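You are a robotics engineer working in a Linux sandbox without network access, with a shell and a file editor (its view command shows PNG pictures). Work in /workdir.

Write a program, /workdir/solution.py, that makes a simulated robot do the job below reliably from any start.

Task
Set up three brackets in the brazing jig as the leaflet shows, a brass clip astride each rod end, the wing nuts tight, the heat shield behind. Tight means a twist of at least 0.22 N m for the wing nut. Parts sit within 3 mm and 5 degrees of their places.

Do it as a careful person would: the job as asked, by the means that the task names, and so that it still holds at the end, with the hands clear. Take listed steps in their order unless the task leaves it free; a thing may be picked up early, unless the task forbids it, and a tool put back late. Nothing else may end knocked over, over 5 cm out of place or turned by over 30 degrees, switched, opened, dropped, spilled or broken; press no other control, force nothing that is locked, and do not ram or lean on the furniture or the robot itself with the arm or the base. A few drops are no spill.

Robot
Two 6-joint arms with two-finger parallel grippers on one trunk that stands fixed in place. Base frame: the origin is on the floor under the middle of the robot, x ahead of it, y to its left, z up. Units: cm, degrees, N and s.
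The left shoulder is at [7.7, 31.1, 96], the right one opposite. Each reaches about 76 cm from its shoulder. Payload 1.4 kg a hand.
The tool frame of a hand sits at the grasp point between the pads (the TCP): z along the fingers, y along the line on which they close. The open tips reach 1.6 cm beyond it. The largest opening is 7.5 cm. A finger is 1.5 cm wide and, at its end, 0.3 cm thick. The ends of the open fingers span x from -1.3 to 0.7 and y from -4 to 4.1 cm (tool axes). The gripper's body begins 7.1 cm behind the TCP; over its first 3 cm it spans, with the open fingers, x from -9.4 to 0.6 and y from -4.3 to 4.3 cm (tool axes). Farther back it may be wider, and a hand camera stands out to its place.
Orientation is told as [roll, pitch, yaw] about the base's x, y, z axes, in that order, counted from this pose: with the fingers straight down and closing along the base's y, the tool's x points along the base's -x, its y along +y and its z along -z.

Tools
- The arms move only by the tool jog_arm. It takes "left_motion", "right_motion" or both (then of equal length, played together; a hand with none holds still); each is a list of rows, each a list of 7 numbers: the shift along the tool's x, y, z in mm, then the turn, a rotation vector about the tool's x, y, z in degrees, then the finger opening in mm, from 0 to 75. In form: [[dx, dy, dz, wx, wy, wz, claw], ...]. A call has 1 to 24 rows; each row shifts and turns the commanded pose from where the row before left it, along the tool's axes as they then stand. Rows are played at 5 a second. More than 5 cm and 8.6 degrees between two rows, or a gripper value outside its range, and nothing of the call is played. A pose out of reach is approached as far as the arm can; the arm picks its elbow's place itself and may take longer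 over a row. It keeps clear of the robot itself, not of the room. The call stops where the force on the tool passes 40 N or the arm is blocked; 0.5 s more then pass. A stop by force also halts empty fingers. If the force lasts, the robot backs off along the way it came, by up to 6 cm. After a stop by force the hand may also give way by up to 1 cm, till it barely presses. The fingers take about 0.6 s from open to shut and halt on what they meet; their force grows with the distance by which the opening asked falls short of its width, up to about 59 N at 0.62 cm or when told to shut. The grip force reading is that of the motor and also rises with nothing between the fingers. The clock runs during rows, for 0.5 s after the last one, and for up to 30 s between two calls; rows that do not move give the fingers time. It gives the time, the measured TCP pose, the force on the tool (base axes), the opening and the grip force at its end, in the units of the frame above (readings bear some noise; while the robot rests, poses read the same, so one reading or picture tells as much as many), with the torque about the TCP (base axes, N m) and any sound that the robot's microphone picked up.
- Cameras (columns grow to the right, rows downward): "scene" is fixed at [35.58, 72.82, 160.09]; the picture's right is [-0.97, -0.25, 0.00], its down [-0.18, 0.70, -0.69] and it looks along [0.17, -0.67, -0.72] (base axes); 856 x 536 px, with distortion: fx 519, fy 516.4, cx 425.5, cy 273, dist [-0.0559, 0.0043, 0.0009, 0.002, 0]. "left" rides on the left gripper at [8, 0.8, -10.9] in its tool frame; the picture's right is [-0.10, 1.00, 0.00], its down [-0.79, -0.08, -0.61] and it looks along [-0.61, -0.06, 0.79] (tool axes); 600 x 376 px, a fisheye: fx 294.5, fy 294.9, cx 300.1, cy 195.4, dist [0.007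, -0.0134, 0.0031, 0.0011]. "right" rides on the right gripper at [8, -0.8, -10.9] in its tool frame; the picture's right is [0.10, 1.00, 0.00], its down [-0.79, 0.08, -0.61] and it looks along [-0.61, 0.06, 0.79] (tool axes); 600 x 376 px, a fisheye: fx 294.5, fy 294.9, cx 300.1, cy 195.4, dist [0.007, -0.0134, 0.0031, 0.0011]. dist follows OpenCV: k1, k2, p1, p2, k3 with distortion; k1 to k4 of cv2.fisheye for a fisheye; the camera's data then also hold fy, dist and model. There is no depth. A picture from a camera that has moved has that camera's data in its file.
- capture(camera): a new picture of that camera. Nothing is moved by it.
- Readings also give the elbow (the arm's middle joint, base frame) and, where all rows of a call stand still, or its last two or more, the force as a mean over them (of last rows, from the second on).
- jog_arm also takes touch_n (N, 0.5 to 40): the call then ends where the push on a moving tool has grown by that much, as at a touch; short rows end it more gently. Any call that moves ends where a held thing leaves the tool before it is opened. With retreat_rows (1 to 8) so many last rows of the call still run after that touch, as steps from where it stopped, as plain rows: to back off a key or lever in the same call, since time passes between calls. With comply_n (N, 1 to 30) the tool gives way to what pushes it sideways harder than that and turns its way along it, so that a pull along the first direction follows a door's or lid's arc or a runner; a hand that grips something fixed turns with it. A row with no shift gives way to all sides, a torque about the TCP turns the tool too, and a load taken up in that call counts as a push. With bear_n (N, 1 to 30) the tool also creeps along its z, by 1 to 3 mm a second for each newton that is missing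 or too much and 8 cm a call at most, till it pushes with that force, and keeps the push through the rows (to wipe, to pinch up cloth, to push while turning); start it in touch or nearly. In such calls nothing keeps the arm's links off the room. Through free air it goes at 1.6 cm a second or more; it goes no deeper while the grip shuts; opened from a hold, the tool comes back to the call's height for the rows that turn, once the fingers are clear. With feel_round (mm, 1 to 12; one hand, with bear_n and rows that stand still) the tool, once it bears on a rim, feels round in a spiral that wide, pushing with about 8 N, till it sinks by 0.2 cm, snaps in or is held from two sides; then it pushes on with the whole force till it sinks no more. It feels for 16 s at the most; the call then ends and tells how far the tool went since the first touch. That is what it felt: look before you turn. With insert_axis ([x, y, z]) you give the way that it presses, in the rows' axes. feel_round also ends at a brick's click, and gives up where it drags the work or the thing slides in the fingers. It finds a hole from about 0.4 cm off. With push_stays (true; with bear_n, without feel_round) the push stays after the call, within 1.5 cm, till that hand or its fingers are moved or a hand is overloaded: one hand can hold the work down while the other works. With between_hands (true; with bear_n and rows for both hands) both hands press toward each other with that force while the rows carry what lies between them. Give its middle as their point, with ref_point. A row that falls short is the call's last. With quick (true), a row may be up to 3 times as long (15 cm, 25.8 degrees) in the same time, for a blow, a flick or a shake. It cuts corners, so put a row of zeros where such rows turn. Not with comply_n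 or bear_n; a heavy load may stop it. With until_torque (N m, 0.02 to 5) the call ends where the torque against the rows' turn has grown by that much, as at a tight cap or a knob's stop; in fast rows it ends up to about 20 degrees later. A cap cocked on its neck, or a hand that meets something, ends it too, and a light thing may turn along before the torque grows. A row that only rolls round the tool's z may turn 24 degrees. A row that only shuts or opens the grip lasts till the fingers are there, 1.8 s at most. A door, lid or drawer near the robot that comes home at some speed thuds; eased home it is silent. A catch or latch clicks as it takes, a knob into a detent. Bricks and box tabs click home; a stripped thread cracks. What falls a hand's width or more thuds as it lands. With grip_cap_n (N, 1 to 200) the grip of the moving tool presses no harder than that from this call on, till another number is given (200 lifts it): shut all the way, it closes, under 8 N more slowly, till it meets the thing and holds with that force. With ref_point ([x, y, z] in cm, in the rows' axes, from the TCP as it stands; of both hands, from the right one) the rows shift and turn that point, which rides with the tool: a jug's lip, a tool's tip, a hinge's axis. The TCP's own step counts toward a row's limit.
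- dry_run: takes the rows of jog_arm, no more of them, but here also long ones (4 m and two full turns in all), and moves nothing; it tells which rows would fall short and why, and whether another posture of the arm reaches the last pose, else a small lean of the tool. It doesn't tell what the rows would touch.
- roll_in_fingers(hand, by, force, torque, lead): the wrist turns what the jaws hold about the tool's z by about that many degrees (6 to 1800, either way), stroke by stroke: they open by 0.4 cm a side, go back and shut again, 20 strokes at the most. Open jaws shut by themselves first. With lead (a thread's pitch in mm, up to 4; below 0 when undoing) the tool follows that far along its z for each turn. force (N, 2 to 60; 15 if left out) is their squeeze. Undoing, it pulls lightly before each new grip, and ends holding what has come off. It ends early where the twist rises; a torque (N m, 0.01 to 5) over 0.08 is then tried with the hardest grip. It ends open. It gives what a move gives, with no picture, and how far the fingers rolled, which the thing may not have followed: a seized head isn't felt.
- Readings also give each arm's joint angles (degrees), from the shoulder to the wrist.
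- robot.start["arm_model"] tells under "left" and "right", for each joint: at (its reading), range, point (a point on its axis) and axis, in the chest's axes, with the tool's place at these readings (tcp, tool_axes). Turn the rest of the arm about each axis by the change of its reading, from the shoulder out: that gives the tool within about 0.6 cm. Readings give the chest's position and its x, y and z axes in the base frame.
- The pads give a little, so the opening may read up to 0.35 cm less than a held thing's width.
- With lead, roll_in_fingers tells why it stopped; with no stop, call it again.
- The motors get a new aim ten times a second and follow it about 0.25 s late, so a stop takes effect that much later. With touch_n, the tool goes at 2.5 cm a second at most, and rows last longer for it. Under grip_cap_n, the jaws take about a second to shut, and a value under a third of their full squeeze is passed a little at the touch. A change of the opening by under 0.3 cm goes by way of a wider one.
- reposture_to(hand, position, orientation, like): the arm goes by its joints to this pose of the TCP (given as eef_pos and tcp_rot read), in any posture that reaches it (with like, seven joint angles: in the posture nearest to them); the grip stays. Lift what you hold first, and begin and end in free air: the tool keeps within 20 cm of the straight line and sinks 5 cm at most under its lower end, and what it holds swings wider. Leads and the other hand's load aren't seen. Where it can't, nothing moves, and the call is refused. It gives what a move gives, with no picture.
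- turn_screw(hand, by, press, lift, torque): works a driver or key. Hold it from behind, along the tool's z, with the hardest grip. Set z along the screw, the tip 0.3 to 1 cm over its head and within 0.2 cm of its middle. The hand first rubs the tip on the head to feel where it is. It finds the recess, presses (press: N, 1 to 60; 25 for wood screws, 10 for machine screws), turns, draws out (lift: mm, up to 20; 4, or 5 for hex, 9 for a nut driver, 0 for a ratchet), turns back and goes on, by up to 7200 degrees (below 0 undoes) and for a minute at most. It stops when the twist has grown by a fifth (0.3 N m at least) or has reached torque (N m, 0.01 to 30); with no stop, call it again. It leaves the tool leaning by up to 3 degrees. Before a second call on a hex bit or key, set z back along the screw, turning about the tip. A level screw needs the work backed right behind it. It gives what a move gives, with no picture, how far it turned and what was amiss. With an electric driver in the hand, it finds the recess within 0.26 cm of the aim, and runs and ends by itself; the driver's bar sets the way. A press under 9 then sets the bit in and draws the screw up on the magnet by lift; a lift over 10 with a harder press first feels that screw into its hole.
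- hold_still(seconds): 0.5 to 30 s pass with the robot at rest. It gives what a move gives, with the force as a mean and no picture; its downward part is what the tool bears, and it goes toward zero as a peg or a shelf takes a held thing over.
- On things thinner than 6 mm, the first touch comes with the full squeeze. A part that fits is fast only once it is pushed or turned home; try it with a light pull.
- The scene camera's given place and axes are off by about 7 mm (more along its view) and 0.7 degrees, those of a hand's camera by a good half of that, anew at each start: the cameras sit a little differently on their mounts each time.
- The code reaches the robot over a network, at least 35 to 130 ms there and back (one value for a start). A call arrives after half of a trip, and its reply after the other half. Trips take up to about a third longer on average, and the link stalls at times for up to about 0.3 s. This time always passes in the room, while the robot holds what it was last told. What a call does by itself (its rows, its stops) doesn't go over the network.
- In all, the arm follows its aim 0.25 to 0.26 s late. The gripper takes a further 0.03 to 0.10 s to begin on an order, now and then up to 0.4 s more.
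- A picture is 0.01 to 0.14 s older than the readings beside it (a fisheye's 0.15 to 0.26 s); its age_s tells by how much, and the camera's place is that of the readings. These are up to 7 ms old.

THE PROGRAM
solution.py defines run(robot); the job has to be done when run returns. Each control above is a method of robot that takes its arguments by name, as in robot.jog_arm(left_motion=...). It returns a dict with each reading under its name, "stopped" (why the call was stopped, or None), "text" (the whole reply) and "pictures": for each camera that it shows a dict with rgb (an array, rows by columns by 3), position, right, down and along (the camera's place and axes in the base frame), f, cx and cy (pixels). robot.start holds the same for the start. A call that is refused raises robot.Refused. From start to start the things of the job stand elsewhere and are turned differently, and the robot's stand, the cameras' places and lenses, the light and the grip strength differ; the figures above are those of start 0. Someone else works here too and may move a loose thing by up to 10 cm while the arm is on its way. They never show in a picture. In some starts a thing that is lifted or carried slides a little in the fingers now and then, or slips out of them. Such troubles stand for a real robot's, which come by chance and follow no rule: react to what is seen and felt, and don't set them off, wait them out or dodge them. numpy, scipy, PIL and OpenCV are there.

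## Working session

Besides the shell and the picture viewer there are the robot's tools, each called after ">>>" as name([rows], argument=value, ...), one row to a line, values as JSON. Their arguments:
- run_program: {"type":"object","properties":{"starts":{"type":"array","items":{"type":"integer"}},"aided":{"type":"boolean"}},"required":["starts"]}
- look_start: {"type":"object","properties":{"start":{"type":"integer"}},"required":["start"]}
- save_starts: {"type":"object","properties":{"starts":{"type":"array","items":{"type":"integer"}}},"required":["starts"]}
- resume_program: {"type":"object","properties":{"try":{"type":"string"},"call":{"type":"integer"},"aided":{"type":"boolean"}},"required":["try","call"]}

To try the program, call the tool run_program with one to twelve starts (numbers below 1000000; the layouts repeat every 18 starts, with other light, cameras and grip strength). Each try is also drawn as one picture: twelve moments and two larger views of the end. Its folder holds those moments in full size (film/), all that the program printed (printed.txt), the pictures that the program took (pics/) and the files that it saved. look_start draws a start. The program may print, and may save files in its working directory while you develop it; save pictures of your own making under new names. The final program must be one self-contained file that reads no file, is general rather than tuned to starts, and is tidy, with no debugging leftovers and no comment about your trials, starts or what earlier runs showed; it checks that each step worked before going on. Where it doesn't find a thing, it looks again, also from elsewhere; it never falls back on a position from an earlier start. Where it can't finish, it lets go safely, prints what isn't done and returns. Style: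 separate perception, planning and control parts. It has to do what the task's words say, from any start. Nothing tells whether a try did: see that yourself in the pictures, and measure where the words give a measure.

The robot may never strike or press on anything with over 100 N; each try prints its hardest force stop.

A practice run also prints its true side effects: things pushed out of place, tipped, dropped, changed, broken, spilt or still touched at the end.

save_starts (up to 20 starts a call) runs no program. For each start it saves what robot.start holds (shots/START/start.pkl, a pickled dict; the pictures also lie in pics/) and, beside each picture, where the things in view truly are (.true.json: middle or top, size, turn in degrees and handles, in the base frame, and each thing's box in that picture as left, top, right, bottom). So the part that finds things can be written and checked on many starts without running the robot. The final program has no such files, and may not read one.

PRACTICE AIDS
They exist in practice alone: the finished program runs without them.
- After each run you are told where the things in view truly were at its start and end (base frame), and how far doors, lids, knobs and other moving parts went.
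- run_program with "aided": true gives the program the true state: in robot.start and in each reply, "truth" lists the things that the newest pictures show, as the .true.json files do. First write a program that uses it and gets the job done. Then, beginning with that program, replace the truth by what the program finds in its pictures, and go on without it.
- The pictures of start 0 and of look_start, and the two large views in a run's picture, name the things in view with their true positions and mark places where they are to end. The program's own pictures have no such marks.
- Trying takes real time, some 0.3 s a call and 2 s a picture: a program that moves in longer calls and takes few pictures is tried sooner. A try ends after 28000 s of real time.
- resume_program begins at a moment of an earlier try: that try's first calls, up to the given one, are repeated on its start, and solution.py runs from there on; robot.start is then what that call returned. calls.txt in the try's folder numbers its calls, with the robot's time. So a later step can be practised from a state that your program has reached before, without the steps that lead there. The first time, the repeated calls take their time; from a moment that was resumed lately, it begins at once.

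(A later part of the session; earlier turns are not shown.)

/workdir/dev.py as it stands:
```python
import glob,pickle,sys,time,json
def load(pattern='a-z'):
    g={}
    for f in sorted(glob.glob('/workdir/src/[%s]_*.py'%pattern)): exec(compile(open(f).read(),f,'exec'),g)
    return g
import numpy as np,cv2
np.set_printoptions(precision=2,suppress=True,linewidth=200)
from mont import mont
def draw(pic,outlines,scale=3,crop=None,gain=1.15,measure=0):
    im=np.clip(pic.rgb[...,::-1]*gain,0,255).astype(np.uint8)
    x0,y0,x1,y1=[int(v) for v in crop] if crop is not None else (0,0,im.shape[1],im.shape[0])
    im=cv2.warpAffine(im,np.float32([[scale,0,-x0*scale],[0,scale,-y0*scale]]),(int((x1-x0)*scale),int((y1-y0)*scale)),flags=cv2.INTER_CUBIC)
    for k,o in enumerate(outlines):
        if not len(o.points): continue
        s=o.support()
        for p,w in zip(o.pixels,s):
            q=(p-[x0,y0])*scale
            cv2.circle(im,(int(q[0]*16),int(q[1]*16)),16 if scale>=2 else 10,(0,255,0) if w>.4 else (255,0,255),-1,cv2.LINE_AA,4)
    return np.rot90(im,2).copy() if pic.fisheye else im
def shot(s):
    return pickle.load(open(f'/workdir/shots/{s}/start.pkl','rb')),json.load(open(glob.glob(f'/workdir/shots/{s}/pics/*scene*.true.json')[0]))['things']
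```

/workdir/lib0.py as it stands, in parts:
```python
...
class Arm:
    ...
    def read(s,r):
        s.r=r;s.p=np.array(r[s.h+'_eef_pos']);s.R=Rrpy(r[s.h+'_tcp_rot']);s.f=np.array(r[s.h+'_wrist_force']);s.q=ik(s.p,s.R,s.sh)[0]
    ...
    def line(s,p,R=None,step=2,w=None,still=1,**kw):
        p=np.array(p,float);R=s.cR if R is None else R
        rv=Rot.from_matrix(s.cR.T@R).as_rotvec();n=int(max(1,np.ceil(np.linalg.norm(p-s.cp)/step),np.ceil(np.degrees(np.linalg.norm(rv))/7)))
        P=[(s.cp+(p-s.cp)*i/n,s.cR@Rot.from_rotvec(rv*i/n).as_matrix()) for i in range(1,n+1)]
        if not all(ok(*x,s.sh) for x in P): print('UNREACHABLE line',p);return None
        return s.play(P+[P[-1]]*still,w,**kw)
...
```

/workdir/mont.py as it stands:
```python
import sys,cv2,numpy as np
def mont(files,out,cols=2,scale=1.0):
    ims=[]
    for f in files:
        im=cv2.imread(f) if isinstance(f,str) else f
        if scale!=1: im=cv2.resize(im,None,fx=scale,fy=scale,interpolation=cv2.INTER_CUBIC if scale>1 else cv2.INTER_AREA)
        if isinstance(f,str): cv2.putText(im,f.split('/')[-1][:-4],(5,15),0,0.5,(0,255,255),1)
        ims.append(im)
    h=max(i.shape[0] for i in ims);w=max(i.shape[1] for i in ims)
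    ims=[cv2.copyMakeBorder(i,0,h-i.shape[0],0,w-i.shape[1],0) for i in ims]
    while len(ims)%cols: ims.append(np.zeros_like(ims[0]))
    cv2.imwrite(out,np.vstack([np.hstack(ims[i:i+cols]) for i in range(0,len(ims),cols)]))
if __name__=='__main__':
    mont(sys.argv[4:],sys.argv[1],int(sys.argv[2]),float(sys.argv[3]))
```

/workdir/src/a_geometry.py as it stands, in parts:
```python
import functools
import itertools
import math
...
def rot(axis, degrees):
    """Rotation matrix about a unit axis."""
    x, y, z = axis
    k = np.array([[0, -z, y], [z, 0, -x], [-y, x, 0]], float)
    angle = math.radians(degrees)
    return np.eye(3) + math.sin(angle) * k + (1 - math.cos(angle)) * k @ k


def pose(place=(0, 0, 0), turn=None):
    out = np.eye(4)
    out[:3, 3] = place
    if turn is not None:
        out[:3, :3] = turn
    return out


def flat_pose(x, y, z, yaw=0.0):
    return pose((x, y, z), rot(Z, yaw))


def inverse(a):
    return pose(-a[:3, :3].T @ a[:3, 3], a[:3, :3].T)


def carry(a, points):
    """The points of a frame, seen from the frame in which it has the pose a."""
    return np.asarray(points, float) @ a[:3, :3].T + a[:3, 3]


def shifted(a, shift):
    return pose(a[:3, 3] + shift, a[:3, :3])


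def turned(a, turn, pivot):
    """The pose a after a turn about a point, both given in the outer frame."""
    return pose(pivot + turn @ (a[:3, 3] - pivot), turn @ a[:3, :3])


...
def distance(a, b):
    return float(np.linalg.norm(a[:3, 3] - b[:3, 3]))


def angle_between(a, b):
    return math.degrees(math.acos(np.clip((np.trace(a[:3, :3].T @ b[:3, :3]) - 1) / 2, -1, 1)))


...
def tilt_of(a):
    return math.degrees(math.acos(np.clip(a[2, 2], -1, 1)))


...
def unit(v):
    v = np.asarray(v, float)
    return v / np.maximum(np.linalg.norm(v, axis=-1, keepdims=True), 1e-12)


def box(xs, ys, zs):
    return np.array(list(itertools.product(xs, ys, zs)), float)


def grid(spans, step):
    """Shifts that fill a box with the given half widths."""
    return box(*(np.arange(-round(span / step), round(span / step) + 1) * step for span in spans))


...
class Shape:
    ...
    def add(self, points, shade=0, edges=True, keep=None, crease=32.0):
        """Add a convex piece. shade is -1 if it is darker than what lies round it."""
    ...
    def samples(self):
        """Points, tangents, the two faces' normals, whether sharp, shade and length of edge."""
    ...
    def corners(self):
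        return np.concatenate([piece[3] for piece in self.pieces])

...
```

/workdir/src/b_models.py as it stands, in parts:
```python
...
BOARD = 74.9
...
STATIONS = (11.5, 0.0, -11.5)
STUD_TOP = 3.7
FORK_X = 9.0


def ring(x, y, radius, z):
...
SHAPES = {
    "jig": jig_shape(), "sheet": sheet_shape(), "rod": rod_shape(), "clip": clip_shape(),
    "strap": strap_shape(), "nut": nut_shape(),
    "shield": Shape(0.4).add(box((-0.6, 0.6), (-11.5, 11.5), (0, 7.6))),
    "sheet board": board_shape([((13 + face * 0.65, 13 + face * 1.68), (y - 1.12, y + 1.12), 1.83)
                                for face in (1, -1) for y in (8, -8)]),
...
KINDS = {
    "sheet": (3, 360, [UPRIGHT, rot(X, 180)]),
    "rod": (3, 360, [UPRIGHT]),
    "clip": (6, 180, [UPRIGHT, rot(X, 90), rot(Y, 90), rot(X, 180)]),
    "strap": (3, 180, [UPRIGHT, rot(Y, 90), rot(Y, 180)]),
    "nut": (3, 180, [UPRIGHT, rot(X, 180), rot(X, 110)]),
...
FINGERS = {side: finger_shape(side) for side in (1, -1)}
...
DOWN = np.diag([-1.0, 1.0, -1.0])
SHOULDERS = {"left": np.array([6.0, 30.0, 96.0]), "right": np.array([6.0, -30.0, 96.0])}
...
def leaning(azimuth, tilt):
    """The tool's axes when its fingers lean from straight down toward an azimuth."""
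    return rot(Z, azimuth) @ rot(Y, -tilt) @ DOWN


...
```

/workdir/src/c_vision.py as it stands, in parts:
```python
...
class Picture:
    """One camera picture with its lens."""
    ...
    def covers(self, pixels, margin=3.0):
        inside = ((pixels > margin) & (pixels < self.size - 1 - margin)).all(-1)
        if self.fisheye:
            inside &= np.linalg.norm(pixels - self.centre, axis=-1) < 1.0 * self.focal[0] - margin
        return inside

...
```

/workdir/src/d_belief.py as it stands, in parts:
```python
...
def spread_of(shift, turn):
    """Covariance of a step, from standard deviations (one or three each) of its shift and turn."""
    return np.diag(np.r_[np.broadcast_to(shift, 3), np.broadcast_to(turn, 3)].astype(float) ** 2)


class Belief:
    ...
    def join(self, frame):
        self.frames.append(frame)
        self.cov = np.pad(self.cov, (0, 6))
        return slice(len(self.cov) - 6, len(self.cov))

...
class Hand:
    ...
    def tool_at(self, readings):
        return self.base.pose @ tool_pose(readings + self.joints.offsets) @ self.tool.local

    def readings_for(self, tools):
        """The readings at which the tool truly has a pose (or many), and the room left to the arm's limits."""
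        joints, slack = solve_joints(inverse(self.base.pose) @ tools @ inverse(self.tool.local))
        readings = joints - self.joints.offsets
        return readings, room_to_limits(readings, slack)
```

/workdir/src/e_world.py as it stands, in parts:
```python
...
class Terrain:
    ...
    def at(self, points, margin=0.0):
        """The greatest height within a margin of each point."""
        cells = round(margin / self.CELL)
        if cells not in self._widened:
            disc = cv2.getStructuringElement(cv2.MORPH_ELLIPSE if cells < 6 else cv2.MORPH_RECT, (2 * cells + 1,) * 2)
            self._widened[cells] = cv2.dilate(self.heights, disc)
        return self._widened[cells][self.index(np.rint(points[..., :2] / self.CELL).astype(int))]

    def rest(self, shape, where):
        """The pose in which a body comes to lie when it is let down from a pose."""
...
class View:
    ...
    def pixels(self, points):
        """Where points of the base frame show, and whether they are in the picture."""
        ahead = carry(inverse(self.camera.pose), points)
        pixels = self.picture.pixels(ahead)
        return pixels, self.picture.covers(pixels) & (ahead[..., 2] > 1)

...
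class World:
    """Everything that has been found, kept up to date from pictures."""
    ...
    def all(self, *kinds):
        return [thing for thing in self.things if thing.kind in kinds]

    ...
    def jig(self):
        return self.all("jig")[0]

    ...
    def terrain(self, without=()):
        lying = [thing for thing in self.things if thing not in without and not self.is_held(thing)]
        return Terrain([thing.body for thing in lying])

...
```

View /workdir/v/a.png

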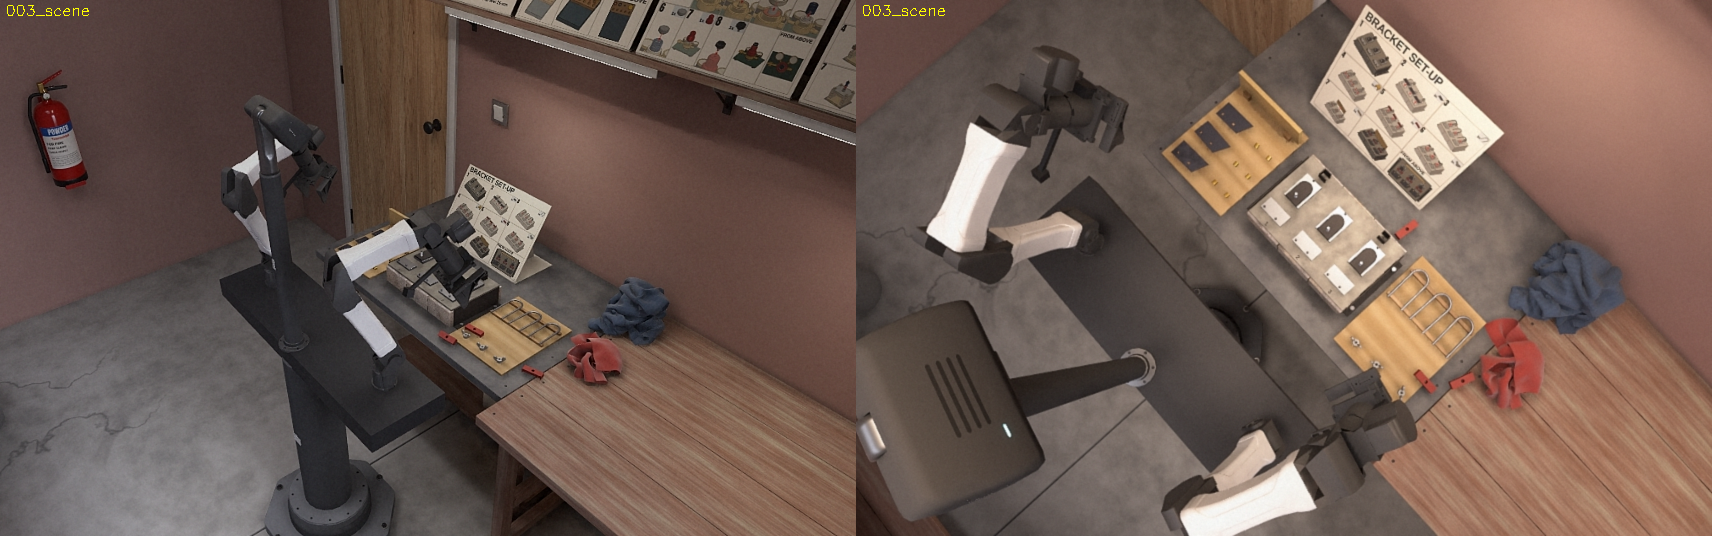

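```bash
cd /workdir && cat > src/f_planning.py <<'E'


# =============================================================================
# Planning: where the parts belong, how to hold them and which way to go
# =============================================================================

def seats(kind):
    """The places of a kind of part in the jig's frame, the farthest from its board first."""
    if kind == "shield":
        return [flat_pose(FORK_X, 0, 0)]
    spots = {"sheet": [(-6.19, -0.07, 0.77)], "rod": [(-0.11, 0, 0.98)], "strap": [(0, 0, 1.19)], "nut": [(0, 0, 2.57)],
             "clip": [(-5.0, -2.42, 0.98), (-5.0, 2.42, 0.98)]}[kind]
    stations = STATIONS[::-1] if kind in ("sheet", "clip") else STATIONS
    return [flat_pose(x, station + y, z) for station in stations for x, y, z in spots]


def like_poses(kind, where):
    """The poses in which a part sits just as well."""
    step = 10 if kind == "nut" else KINDS[kind][1]
    return [where @ flat_pose(0, 0, 0, yaw) for yaw in range(0, 360, step)]


# Two opposite faces of a part: their normal, distance, extent along the part and in height, how far
# above the part's bottom the finger tips may end, and what is lost by choosing them.
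Pinch = collections.namedtuple("Pinch", "axis width along heights depths cost")
PINCHES = {
    "sheet": [Pinch(X, 4.82, (-3.1, 4.9), (0, 0.2), (-0.45, 0.02), 0)],
    "rod": [Pinch(Y, 5.44, (-5.8, 3.1), (0.25, 0.35), (-0.35, 0.05), 0)],
    "clip": [Pinch(Y, 1.0, (-0.6, 0.6), (0, 0.7), (0.12,), 0), Pinch(X, 1.2, (-0.5, 0.5), (0, 0.82), (0.12,), 1.0)],
    "strap": [Pinch(Y, 6.38, (-1, 1), (0, 1.38), (0.25,), 0),
              Pinch(X, 2.0, (-3.19, 3.19), (0.39, 1.38), (0.25, 0.6), 0.3)],
    "nut": [Pinch(Y, 1.7, (-0.02, 0.02), (0, 1.03), (0.15,), 0), Pinch(X, 3.82, (-0.19, 0.19), (1.19, 1.76), (0.7,), 1.5)],
}
PAD = np.array([(0.58, 0, 1.6), (-0.79, 0, 1.6), (-4.54, 0, -4.3), (0.7, 0, -4.3)])
SPARE = 0.55
Grasp = collections.namedtuple("Grasp", "tool width cost")


def hand_points():
    """Points on a finger, and on the palm and the camera with its stalk."""
    edges = FINGERS[1].samples[0]
    cells = np.round(edges / np.where(edges[:, 2:] > 0.3, 0.28, 0.9)).astype(int)
    finger = np.r_[FINGERS[1].pieces[0][3], edges[np.unique(cells, axis=0, return_index=True)[1]]]
    palm = np.r_[box(np.linspace(-9.4, 0.9, 6), np.linspace(-4.6, 4.6, 5), (-6.8,)), box((-9.4, 0.9), (-6, 0, 6), (-10, -14))]
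    camera = np.array([8.0, 0.0, -10.9]) + 2.0 * unit(grid((1, 1, 1), 1)) * (1, 1.4, 1)
    return finger, np.r_[palm, camera, box((2, 4, 6), (0,), (-11.5,))]


FINGER_POINTS, BODY_POINTS = hand_points()


def finger_points(openings):
    """Points on both fingers for one opening or many."""
    points = FINGER_POINTS + np.asarray(openings)[..., None, None] / 2 * Y
    return np.concatenate([points, points * (1, -1, 1)], -2)


def carry_all(tools, points):
    return points @ tools[:, :3, :3].transpose(0, 2, 1) + tools[:, None, :3, 3]


def grasps_of(kind, up=Z):
    """Ways to hold a part that lies with the given direction of its own frame up."""
    shape, found = SHAPES[kind], []
    for pinch, sign in itertools.product(PINCHES[kind], (1, -1)):
        if abs(pinch.axis @ up) > 0.3:
            continue
        upward = unit(up - pinch.axis * (pinch.axis @ up))
        axes = np.array([np.cross(sign * pinch.axis, upward), sign * pinch.axis, upward]).T
        spans = box(np.linspace(*pinch.along, 2 + round(np.ptp(pinch.along) / 0.08)), (0,), np.linspace(*pinch.heights, 9))
        face = (spans[:, :1] * (X + Y - pinch.axis) + spans[:, 2:] * Z) @ axes
        bottom, middle = (shape.corners @ upward).min(), shape.middle @ axes[:, 0]
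        ahead = np.arange(face[:, 0].min() - 0.6, face[:, 0].max() + 0.6, 0.1)
        for tilt, depth in itertools.product(range(-20, 56, 5), pinch.depths):
            pad = PAD @ leaning(0, tilt).T
            lowest = pad[pad[:, 2].argmin()]
            places = box(ahead, (0,), (bottom + depth,)) - lowest
            sides = unit(np.cross(np.roll(pad, -1, 0) - pad, Y))
            sides *= np.sign(((pad.mean(0) - pad) * sides).sum(1))[:, None]
            inset = ((face - places[:, None]) @ sides.T - (pad * sides).sum(1)).min(2)
            cover = np.clip(inset / 0.25, 0, 1) + 1e-9
            centre = cover @ face / cover.sum(1)[:, None]
            width = np.sqrt((cover * ((face - centre[:, None]) ** 2).sum(2)).sum(1) / cover.sum(1))
            firm = np.minimum(width, 0.45) * cover.max(1) + 1e-6
            costs = pinch.cost + (0.15 + 0.07 * np.abs(centre[:, 0] - middle)) / firm + 0.3 * ((tilt - 25) / 30) ** 2
            bins = np.round((centre[:, 0] - middle) / 1.2)
            for index in (np.where(bins == which, costs, np.inf).argmin() for which in np.unique(bins)):
                if costs[index] < 8:
                    found.append(Grasp(pose(axes @ places[index], axes @ leaning(0, tilt)), pinch.width, costs[index]))
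    return found


def opening_for(width):
    return np.minimum(np.asarray(width) + 2 * SPARE, 7.5)


def tool_costs(hand, terrain, tools, widths, openings):
    """How awkward each tool pose is for an arm that comes from above; infinite where it cannot be."""
    room = hand.readings_for(tools)[1]
    costs = np.full(len(tools), np.inf)
    near = np.flatnonzero((room > 2) & (tools[:, 2, 2] < -0.5))
    for rows in np.array_split(near, 1 + len(near) // 2000):
        above = tools[rows].copy()
        above[:, 2, 3] += 2.5
        spare = np.minimum(room[rows], hand.readings_for(above)[1] + 2)
        body = carry_all(tools[rows], BODY_POINTS)
        clear = (body[..., 2] - terrain.at(body, 1.2)).min(1)
        good = (spare > 2) & (clear > 0.4) & (body[..., 0].min(1) > NEAREST)
        rows, spare, clear = rows[good], spare[good], clear[good]
        fingers = carry_all(tools[rows], np.concatenate([finger_points(widths[rows]), finger_points(openings[rows])], 1))
        tight, loose = ((fingers[..., 2] - terrain.at(fingers, margin)).min(1) for margin in (0.1, 0.4))
        costs[rows] = np.where(tight < 0, np.inf, 2.0 * (loose < 0) + 2.0 * np.maximum(1 - spare / 14, 0) ** 2
                               + np.maximum(1.4 - clear, 0))
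    return costs


def slants(kind):
    """Turns (about the upright, then about the hand's way ahead) by which a hand may be off square at a part."""
    if kind != "sheet":
        return [(0, 0)]
    return [(0, 0)] + [(sign * skew, 0) for skew in (10, 20, 30, 38) for sign in (1, -1)]


def slanted(tool, skew, roll):
    pivot = carry(tool, PAD[0])
    return turned(turned(tool, rot(unit(np.cross(tool[:3, 1], Z)), roll), pivot), rot(Z, skew), pivot)


Leg = collections.namedtuple("Leg", "side grasp tool opening goal cost")


class Carrier:
    """Finds how to bring a part to its seat, if need be by way of other spots and the other arm."""

    LEG_COST = 6.0

    def __init__(self, world, thing):
        self.world, self.thing = world, thing
        self.terrain = world.terrain(without=[thing])

    def rests(self):
        """Poses in which the part can be put down meanwhile."""
        world, kind = self.world, self.thing.kind
        if kind in ("sheet", "rod"):
            taken = [thing.seat for thing in world.all(kind)]
            return [world.jig.pose @ seat for index, seat in enumerate(seats(kind)) if index not in taken]
        low, high = self.thing.shape.corners.min(0) - 0.5, self.thing.shape.corners.max(0) + 0.5
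        footprint = box(np.linspace(low[0], high[0], 9), np.linspace(low[1], high[1], 9), (0,))
        spots = [carry(world.jig.pose, box((-1.5, 1.5), (-5.75, 5.75, -15.3, 15.3), (0,)))]
        spots += [carry(board.pose, box((-9, -5, -1, 3), (-8, 0, 8), (0,))) for board in world.all("sheet board", "rod board")]
        poses = [flat_pose(*spot, yaw) for spot in np.concatenate(spots) for yaw in range(0, 360, 20)]
        return [where for where in poses
                if np.abs(self.terrain.at(carry(where, footprint), 0.3) - where[2, 3]).max() < 0.15]

    def costs(self, hand, poses, grasps):
        """For each pose of the part and each grasp, the cost of the hand being there."""
        tools = np.array(poses)[:, None] @ np.array([grasp.tool for grasp in grasps])
        widths = np.tile([grasp.width for grasp in grasps], len(poses))
        return tool_costs(hand, self.terrain, tools.reshape(-1, 4, 4), widths, opening_for(widths)).reshape(len(poses), -1)

    def pick_costs(self, hand, grasps):
        """For each grasp the cost of taking the part as it lies, with the tool's pose and opening for that."""
        thing, options = self.thing, []
        widths = np.array([grasp.width for grasp in grasps])
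        for skew, roll in slants(thing.kind):
            tools = np.array([slanted(thing.pose @ grasp.tool, skew, roll) for grasp in grasps])
            openings = opening_for(widths / math.cos(math.radians(skew)) + abs(math.tan(math.radians(skew))))
            costs = tool_costs(hand, self.terrain, tools, widths, openings) + (skew != 0) + (skew / 15) ** 2
            options.append((costs, tools, openings))
        costs, tools, openings = (np.array(column) for column in zip(*options))
        best = costs.argmin(0), np.arange(len(grasps))
        return costs[best], tools[best], openings[best]

    def plan(self, seat, relays):
        """The first leg of the cheapest way to a seat, or None."""
        thing, hands = self.thing, self.world.hands
        grasps = grasps_of(thing.kind)
        if tilt_of(thing.pose) > 15:
            grasps = grasps + grasps_of(thing.kind, thing.pose[2, :3])
        goals = like_poses(thing.kind, seat)
        poses = goals + (self.rests() if relays else [])
        own = np.array([grasp.cost for grasp in grasps]) + self.LEG_COST
        there = np.array([self.costs(hand, poses, grasps) for hand in hands.values()])
        to_go = np.r_[np.zeros(len(goals)), np.full(len(poses) - len(goals), np.inf)]
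        for _ in range(2):
            onward = (there + to_go[:, None]).min(1) + own
            to_go = np.minimum(to_go, (there + onward[:, None]).min((0, 2)))
        legs = []
        for (side, hand), costs in zip(hands.items(), there):
            picks, tools, openings = self.pick_costs(hand, grasps)
            totals = costs + to_go[:, None] + own + picks
            goal, grasp = np.unravel_index(totals.argmin(), totals.shape)
            legs.append(Leg(side, grasps[grasp], tools[grasp], openings[grasp], poses[goal], totals.min()))
        best = min(legs, key=lambda leg: leg.cost)
        return best if np.isfinite(best.cost) else None


def raised(hand, joints, level):
    """Joint angles that hold the tool straight above its place at a height, or drawn in if that is too far."""
    tool = hand.tool_at(joints)
    rise = level - tool[2, 3]
    inward = unit((hand.base.pose[:3, 3] - tool[:3, 3]) * (1, 1, 0))
    for draw in (0, 0.15, 0.3, 0.5, 0.8) if rise > 0 else ():
        found, room = hand.readings_for(shifted(tool, rise * (Z + draw * inward)))
        if room > 1:
            return found
    return joints - (0, max(rise, 0) * 1.3, 0, 0, 0, 0)


def route(hand, terrain, start, goal, points):
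    """Two poses of the arm between which it can swing from above one place to above another."""
    heights = [hand.tool_at(joints)[2, 3] for joints in (start, goal)]
    for level in np.arange(min(heights), 125, 2.5):
        first, last = (raised(hand, joints, level) for joints in (start, goal))
        count = 2 + round(np.abs(last - first).max() / 3)
        swept = carry_all(np.array([hand.tool_at(joints) for joints in np.linspace(first, last, count)]), points)
        if (swept[..., 2] - terrain.at(swept, 2.5)).min() > 2.0:
            break
    return first, last
E
python3 - <<'E'
p='/workdir/src/a_geometry.py';s=open(p).read()
s=s.replace("import functools\n","import collections\nimport functools\n");open(p,'w').write(s)
p='/workdir/src/b_models.py';s=open(p).read()
s=s.replace("FORK_X = 9.0\n","FORK_X = 9.0\nNEAREST = 17.0\n");open(p,'w').write(s)
E
cat > sim0.py <<'E'
from dev import *
globals().update(load('a-f'))
JIG=pickle.load(open('jigs.pkl','rb'));JIG[6]=np.array([55,5.5,81.2])
K={'sheet offcut':'sheet','brass clip':'clip','heat shield':'shield','bent rod':'rod','clamp strap':'strap'}
def world(n):
    st,tr=shot(n);W=World(st);S=spread_of(.01,.01)
    W.add('jig',pose(JIG[n]),S)
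    sh=[x for x in tr if x['name']=='heat shield'][0];B=flat_pose(*sh['centre'][:2],BOARD,sh['yaw']+90)@pose((-13,0,0));W.add('sheet board',B,S)
    rods=[x for x in tr if x['name']=='bent rod'];R=flat_pose(*rods[1]['centre'][:2],BOARD,rods[1]['yaw']+92)@pose((-7.4,0,0));W.add('rod board',R,S)
    for t in tr:
        k=K.get(t['name'])
        if k in(None,'clip'): continue
        p=flat_pose(*t['centre'][:2],t['foot_top_z'][0],t['yaw']+90)
        if k=='strap' and t['tilt']:
            if t['tilt']==90: p=p@pose((-.69,0,1),rot(Y,90))
            else: p=W.terrain().rest(SHAPES[k],shifted(p,Z))
        W.add(k,p,S)
        if k=='sheet': W.add('pedestal',p,S)
    for x in(-11,-3.5,4):
        for y in(-4.2,-9): W.add('clip',B@flat_pose(x,y,0,x*.9+7),S)
    for y,a in((7.5,0),(0,20),(-7.5,40)): W.add('nut',R@flat_pose(-12.5,y,0,a+90),S)
    return W
if __name__=='__main__':
  for n in map(int,sys.argv[1:]):
    W=world(n);t0=time.time();out=[]
    for kind in('sheet','rod','clip','strap','nut'):
        txt=kind+':'
        for i,seat in enumerate(seats(kind)):
            seat=W.jig.pose@seat
            free=[t for t in W.all(kind) if t.seat is None]
            if not free: break
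            for th in sorted(free,key=lambda t:t.centre[0]):
              s=''
              for k in range(4):
                c=Carrier(W,th);leg=c.plan(seat,False)
                if leg is None or leg.cost>12: leg=c.plan(seat,True)
                if leg is None: s+='X';break
                g=inverse(th.pose)@leg.tool;skew=angle_between(g,leg.grasp.tool)
                s+='%s%.0f'%(leg.side[0],180-tilt_of(leg.tool))+('s%.0f'%skew if skew>1 else '')+('/%.0f'%leg.cost if k==0 else '')
                th.local=leg.goal
                if distance(leg.goal,seat)<.1: th.seat=i;break
              txt+=' '+s
              if th.seat is not None: break
        out.append(txt)
    print(n,JIG[n][:2],' | '.join(out),'%.0fs'%(time.time()-t0),flush=True)
E
(python3 sim0.py 0 1 2 3 4 5 6 7 8 > /tmp/a.txt 2>&1 &  python3 sim0.py 9 10 11 12 13 14 15 16 17 > /tmp/b.txt 2>&1; wait; cat /tmp/a.txt /tmp/b.txt)
```

```text
0 [61.3  -3.15] sheet: l30/15r50 l40s20/11 l50s30/12 | rod: r45/12 r40/7 r40/7 | clip: l35/15r45 l35/15r45 l45/9 l35/9 l25/9 l25/9 | strap: r45/14l35 r40/6 r30/6 | nut: r50/8 r40/7 r30/7 22s
1 [55.7   3.15] sheet: l35s10/8 l15/7 l10/7 | rod: r30/14l25 r30/7 r25/7 | clip: l45/9 l30/9 l20/8 l15/8 l15/8 l15/8 | strap: l25/6 r35/6 r25/6 | nut: r50/8 r35/7 r25/7 15s
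2 [46.6 -4.2] sheet: l30/7 l20/6 l20/6 | rod: r25/7 r10/7 r10/7 | clip: l15/15r15 l30/9 l15/8 l15/8 l15/8 l15/8 | strap: r5/13r25 r25/6 r30/6 | nut: r25/7 r25/7 r25/7 18s
3 [50.1 -4.9] sheet: l35/7 l20/6 l20/6 | rod: r25/7 r10/7 r25/7 | clip: l15/15r15 l40/9 l25/9 l15/8 l15/8 l15/8 | strap: r36/6 r25/6 X | nut: r30/7 r25/7 r25/7 16s
4 [ 55.35 -10.5 ] sheet: l20/13r20 l40/7 l35s10/9 | rod: r30/7 r25/7 r25/7 | clip: r45/9 l30/15r25 l45/9 l35/9 l25/9 l15/8 | strap: r30/7 r25/6 X | nut: r30/7 r25/7 r25/7 17s
5 [58.85 -4.55] sheet: l40/13r25 l40s10/8 l50s30/12 | rod: r50/8 r30/7 r30/7 | clip: l45/15r25 l45/15r25 l40/9 l30/9 l25/9 l30/9 | strap: r50/7 r35/6 r30/13r25 | nut: r45/7 r30/7 r25/7 18s
6 [55.   5.5] sheet: l30/8 l10/6 l15s10/8 | rod: r40/14l25 r40/7 r25/7 | clip: l35/9 l25/9 l15/8 l15/8 l15/8 l15/8 | strap: l46/6 r40/6 r25/6 | nut: r50/9 r35/7 r25/7 12s
7 [56.4  -4.55] sheet: l45s10/10 l30/7 l50s20/10 | rod: r40/7 r25/7 r25/7 | clip: l30/15r30 l50/9 l35/9 l25/9 l20/8 l20/8 | strap: r45/6 r30/6 X | nut: r40/7 r30/7 r25/7 16s
8 [50.1 -4.9] sheet: l35/7 l20/6 l20/6 | rod: r25/7 r10/7 r10/7 | clip: l15/15r15 l40/9 l25/9 l15/8 l15/8 l15/8 | strap: l35/7 r25/6 r25/6 | nut: r30/7 r25/7 r25/7 12s
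9 [50.45 -6.65] sheet: l40/8 l20/6 l20/6 | rod: r25/7 r10/7 r15/7 | clip: r50/9 l45/9 l30/9 l20/8 l15/8 l15/8 | strap: r30/6 r25/6 X | nut: r25/7 r25/7 r25/7 15s
10 [59.9  -5.95] sheet: l25/14r45 l45s20/10 l55s30/14 | rod: r40/8 r40/7 r30/7 | clip: l35/15r35 l35/15r35 l45/9 l35/9 l35/9 l30/9 | strap: l35/6 r25/6 r25/6 | nut: r45/8 r35/7 r25/7 17s
11 [55.7  -0.35] sheet: l40s10/9 l20/7 l15s10/10 | rod: r50/8 r25/7 r25/7 | clip: l50/9 l40/9 l25/9 l20/8 l15/8 l15/8 | strap: r50/8 r30/6 r25/6 | nut: r45/8 r30/7 r25/7 13s
12 [56.4 -1.4] sheet: l40s10/10 l25s10/9 l45s38/15 | rod: r50/8 r25/7 r25/7 | clip: l25/15r35 l45/9 l30/9 l20/8 l25/9 l25/9 | strap: l53/7 r30/6 r25/6 | nut: r45/7 r30/7 r25/7 14s
13 [53.25  5.6 ] sheet: l25s10/8 l0/7 l20s10/9 | rod: r30/14l25 r30/7 r25/7 | clip: l30/9 l20/8 l15/8 l15/8 l15/8 l15/8 | strap: r25/13l45 r37/6 X | nut: r50/8 r35/7 r25/7 18s
14 [61.65 -7.  ] sheet: l35/14r45 l45s20/11 l50s30/12 | rod: r50/8 r30/7 r25/7 | clip: l15/15r50 l15/15r50 l50/9 l40/9 l30/9 l25/9 | strap: l40/6 r40/7 r25/6 | nut: r45/7 r35/7 r30/7 14s
15 [ 60.6 -11.9] sheet: l40/13r40 l50s10/10 l40s20/9 | rod: r40/7 r40/7 r30/7 | clip: l15/15r35 r40/9 l15/15r35 l50/9 l35/9 l30/9 | strap: r40/7 r30/6 r25/6 | nut: r40/8 r30/7 r25/7 16s
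16 [60.25 -4.55] sheet: l25/14r45 l40s10/9 l50s20/11 | rod: r50/8 r35/7 r35/7 | clip: l35/15r40 l35/15r40 l45/9 l35/9 l25/9 l25/9 | strap: l35/6 r35/6 X | nut: r45/8 r35/7 r25/7 16s
17 [56.75 10.15] sheet: l25s10/9 l0/8 l40s20/11 | rod: r25/14l30 r50/8 r25/7 | clip: l30/9 l20/8 l15/8 l15/8 l20/8 l25/9 | strap: l35/7 r51/7 r30/6 | nut: l30/8 l45/7 r30/7 14s
```

```bash
cd /workdir && cat > t5.py <<'E'
from dev import *
globals().update(load('a-f'))
ims=[]
for n in (3,8,0,5,10,12):
    st,tr=shot(n);pic=Picture(st['pictures']['scene'])
    for h in SHOULDERS:
        T=pose(st[h+'_eef_pos'],Rotation.from_euler('xyz',st[h+'_tcp_rot'],degrees=True).as_matrix()@DOWN)
        P=carry(inverse(pic.told)@T,np.r_[[[0,0,-8]],BODY_POINTS]);px=pic.pixels(P);c=px[0];r=20*pic.focal[0]/P[0,2]
        if not pic.covers(c,20): continue
        s=420/(2*r);im=draw(pic,[],s,(c[0]-r,c[1]-r,c[0]+r,c[1]+r),1.6)
        cv2.line(im,(10,10),(10+int(s*5*pic.focal[0]/P[0,2]),10),(0,255,255),2)
        ims.append(im)
mont(ims[:12],'v/a.png',4)
E
python3 t5.py
```

```text
(no output)
```

View /workdir/v/a.png

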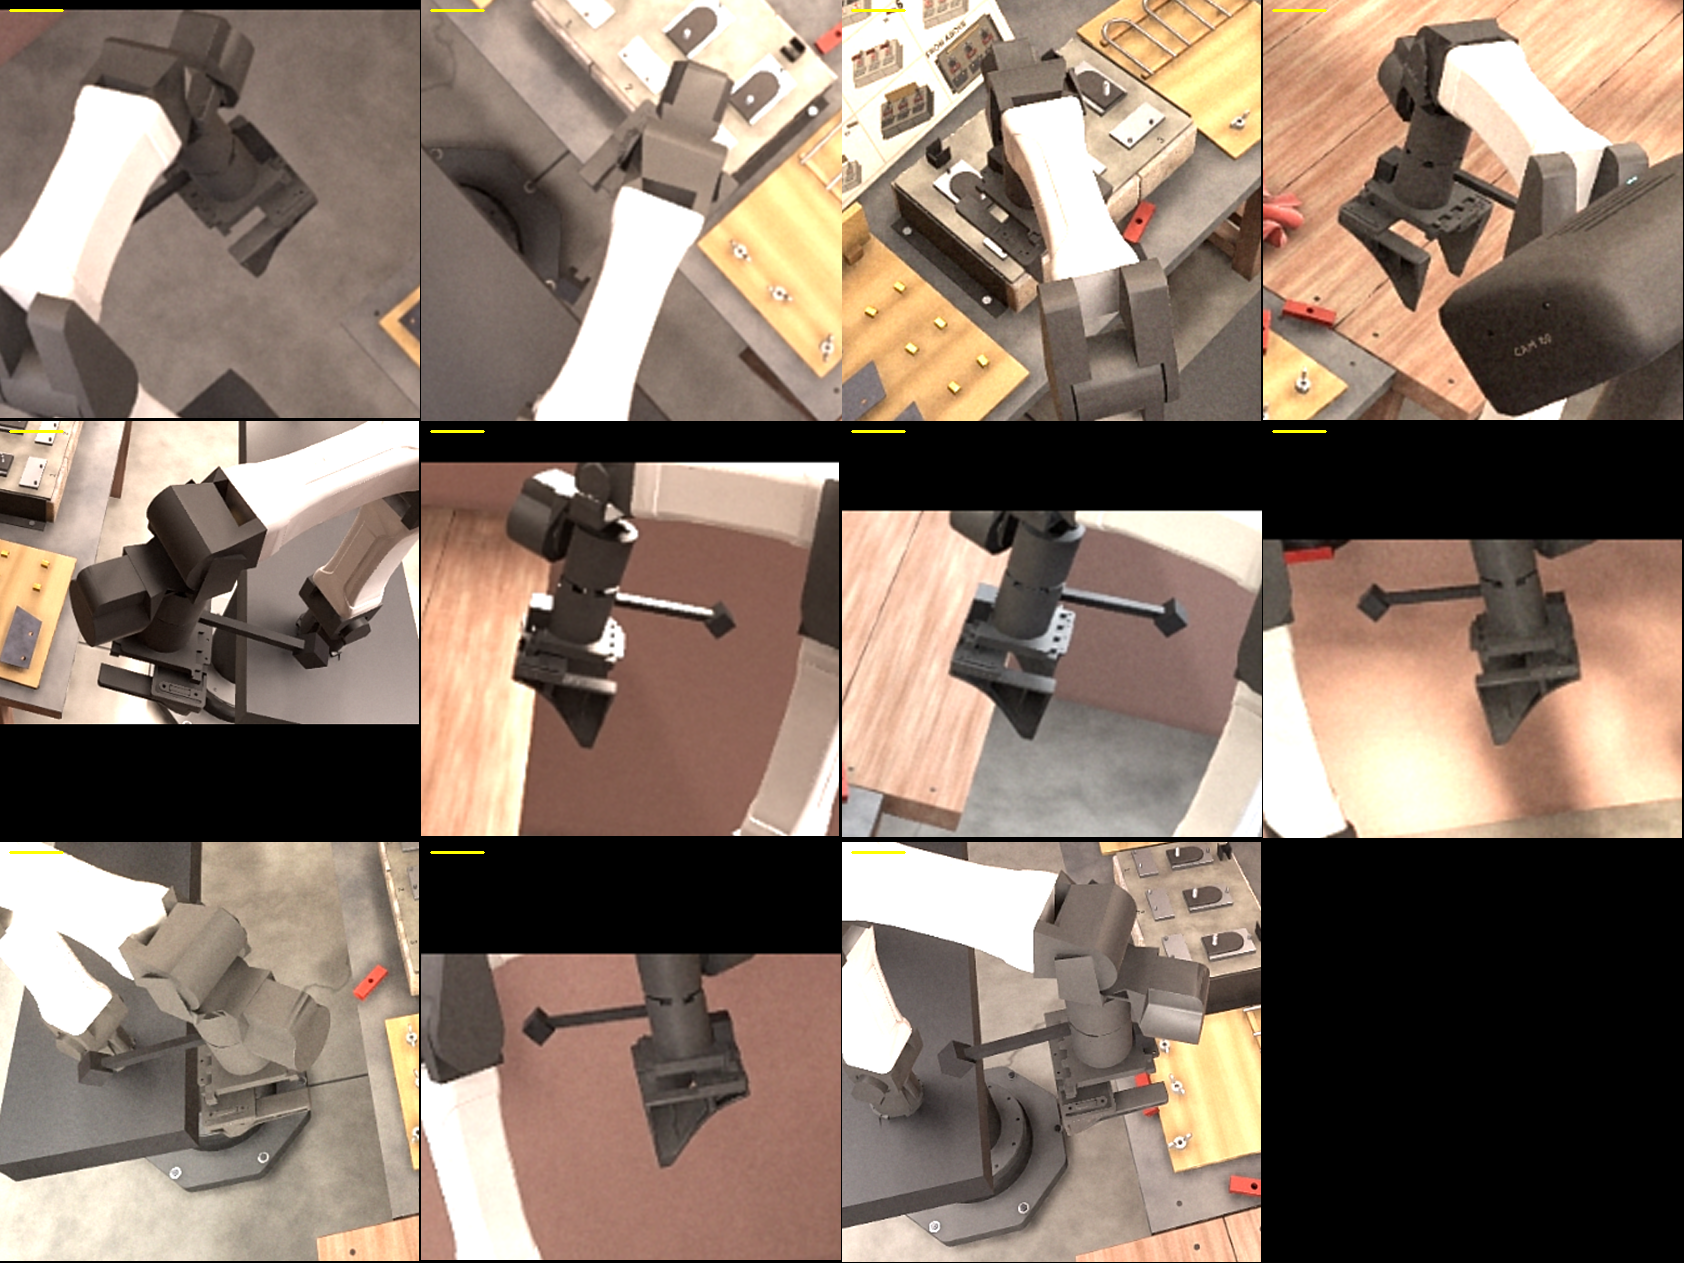

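```bash
cd /workdir && ls && wc -l src/*.py && cat build.sh devlog.py dev.py
```

```text
__pycache__
anyfit.py
ba0.py
build.sh
cal.pkl
cams0.pkl
dev.py
devlog.py
e1.py
e2.py
e3.py
e4.py
fing.pkl
fing.py
jig1.pkl
jig2.py
jig3.pkl
jig3.py
jigfit.py
jigs.pkl
k0.py
k1.py
kin.py
kin2.py
kin3.py
leaf.py
lib0.py
mont.py
partfit.py
partfit2.py
parts.py
pf.pkl
pf2.pkl
pics
runs
shots
sim0.py
solution.py
src
start0
t.py
t1.py
t2.py
t3.py
t4.py
t5.py
v
x1.py
  224 src/a_geometry.py
  186 src/b_models.py
  236 src/c_vision.py
  158 src/d_belief.py
  207 src/e_world.py
  219 src/f_planning.py
   71 src/g_control.py
 1301 total
#!/bin/bash
# build.sh x1.py : dev build;  build.sh : final build
cd /workdir
if [ -n "$1" ]; then cat src/[a-z]_*.py > solution.py; echo >> solution.py; echo "def run_job(robot): return _job(robot)
_job = globals().get('run')" >> solution.py; cat "$@" devlog.py >> solution.py; else cat src/[a-z]_*.py > solution.py; fi
python3 -m py_compile solution.py && wc -l solution.py


import pickle, time, traceback
np.set_printoptions(precision=2, suppress=True, linewidth=200)
class Logged:
    def __init__(s, robot):
        s._r, s.start, s.Refused = robot, robot.start, robot.Refused
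        s.log = [('start', {}, s.thin(robot.start))]
    def thin(s, r):
        r = dict(r)
        if r.get('pictures'): r['pictures'] = {k: {a: b for a, b in v.items() if a != 'rgb'} for k, v in r['pictures'].items()}
        return r
    def __getattr__(s, n):
        def f(**k):
            r = getattr(s._r, n)(**k); s.log.append((n, k, s.thin(r))); return r
        return f
NOTES = []
def note(*a):
    NOTES.append((len(ROBOT.log) - 1, a))
def run(robot):
    global ROBOT
    ROBOT = Logged(robot); t = time.time(); c = time.process_time()
    try: main(ROBOT)
    except Exception: traceback.print_exc(limit=-4)
    pickle.dump((ROBOT.log, NOTES), open('log.pkl', 'wb'))
    print('real %.0f cpu %.0f calls %d' % (time.time() - t, time.process_time() - c, len(ROBOT.log)))
import glob,pickle,sys,time,json
def load(pattern='a-z'):
    g={}
    for f in sorted(glob.glob('/workdir/src/[%s]_*.py'%pattern)): exec(compile(open(f).read(),f,'exec'),g)
    return g
import numpy as np,cv2
np.set_printoptions(precision=2,suppress=True,linewidth=200)
from mont import mont
def draw(pic,outlines,scale=3,crop=None,gain=1.15,measure=0):
    im=np.clip(pic.rgb[...,::-1]*gain,0,255).astype(np.uint8)
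    x0,y0,x1,y1=[int(v) for v in crop] if crop is not None else (0,0,im.shape[1],im.shape[0])
    im=cv2.warpAffine(im,np.float32([[scale,0,-x0*scale],[0,scale,-y0*scale]]),(int((x1-x0)*scale),int((y1-y0)*scale)),flags=cv2.INTER_CUBIC)
    for k,o in enumerate(outlines):
        if not len(o.points): continue
        s=o.support()
        for p,w in zip(o.pixels,s):
            q=(p-[x0,y0])*scale
            cv2.circle(im,(int(q[0]*16),int(q[1]*16)),16 if scale>=2 else 10,(0,255,0) if w>.4 else (255,0,255),-1,cv2.LINE_AA,4)
    return np.rot90(im,2).copy() if pic.fisheye else im
def shot(s):
    return pickle.load(open(f'/workdir/shots/{s}/start.pkl','rb')),json.load(open(glob.glob(f'/workdir/shots/{s}/pics/*scene*.true.json')[0]))['things']
```

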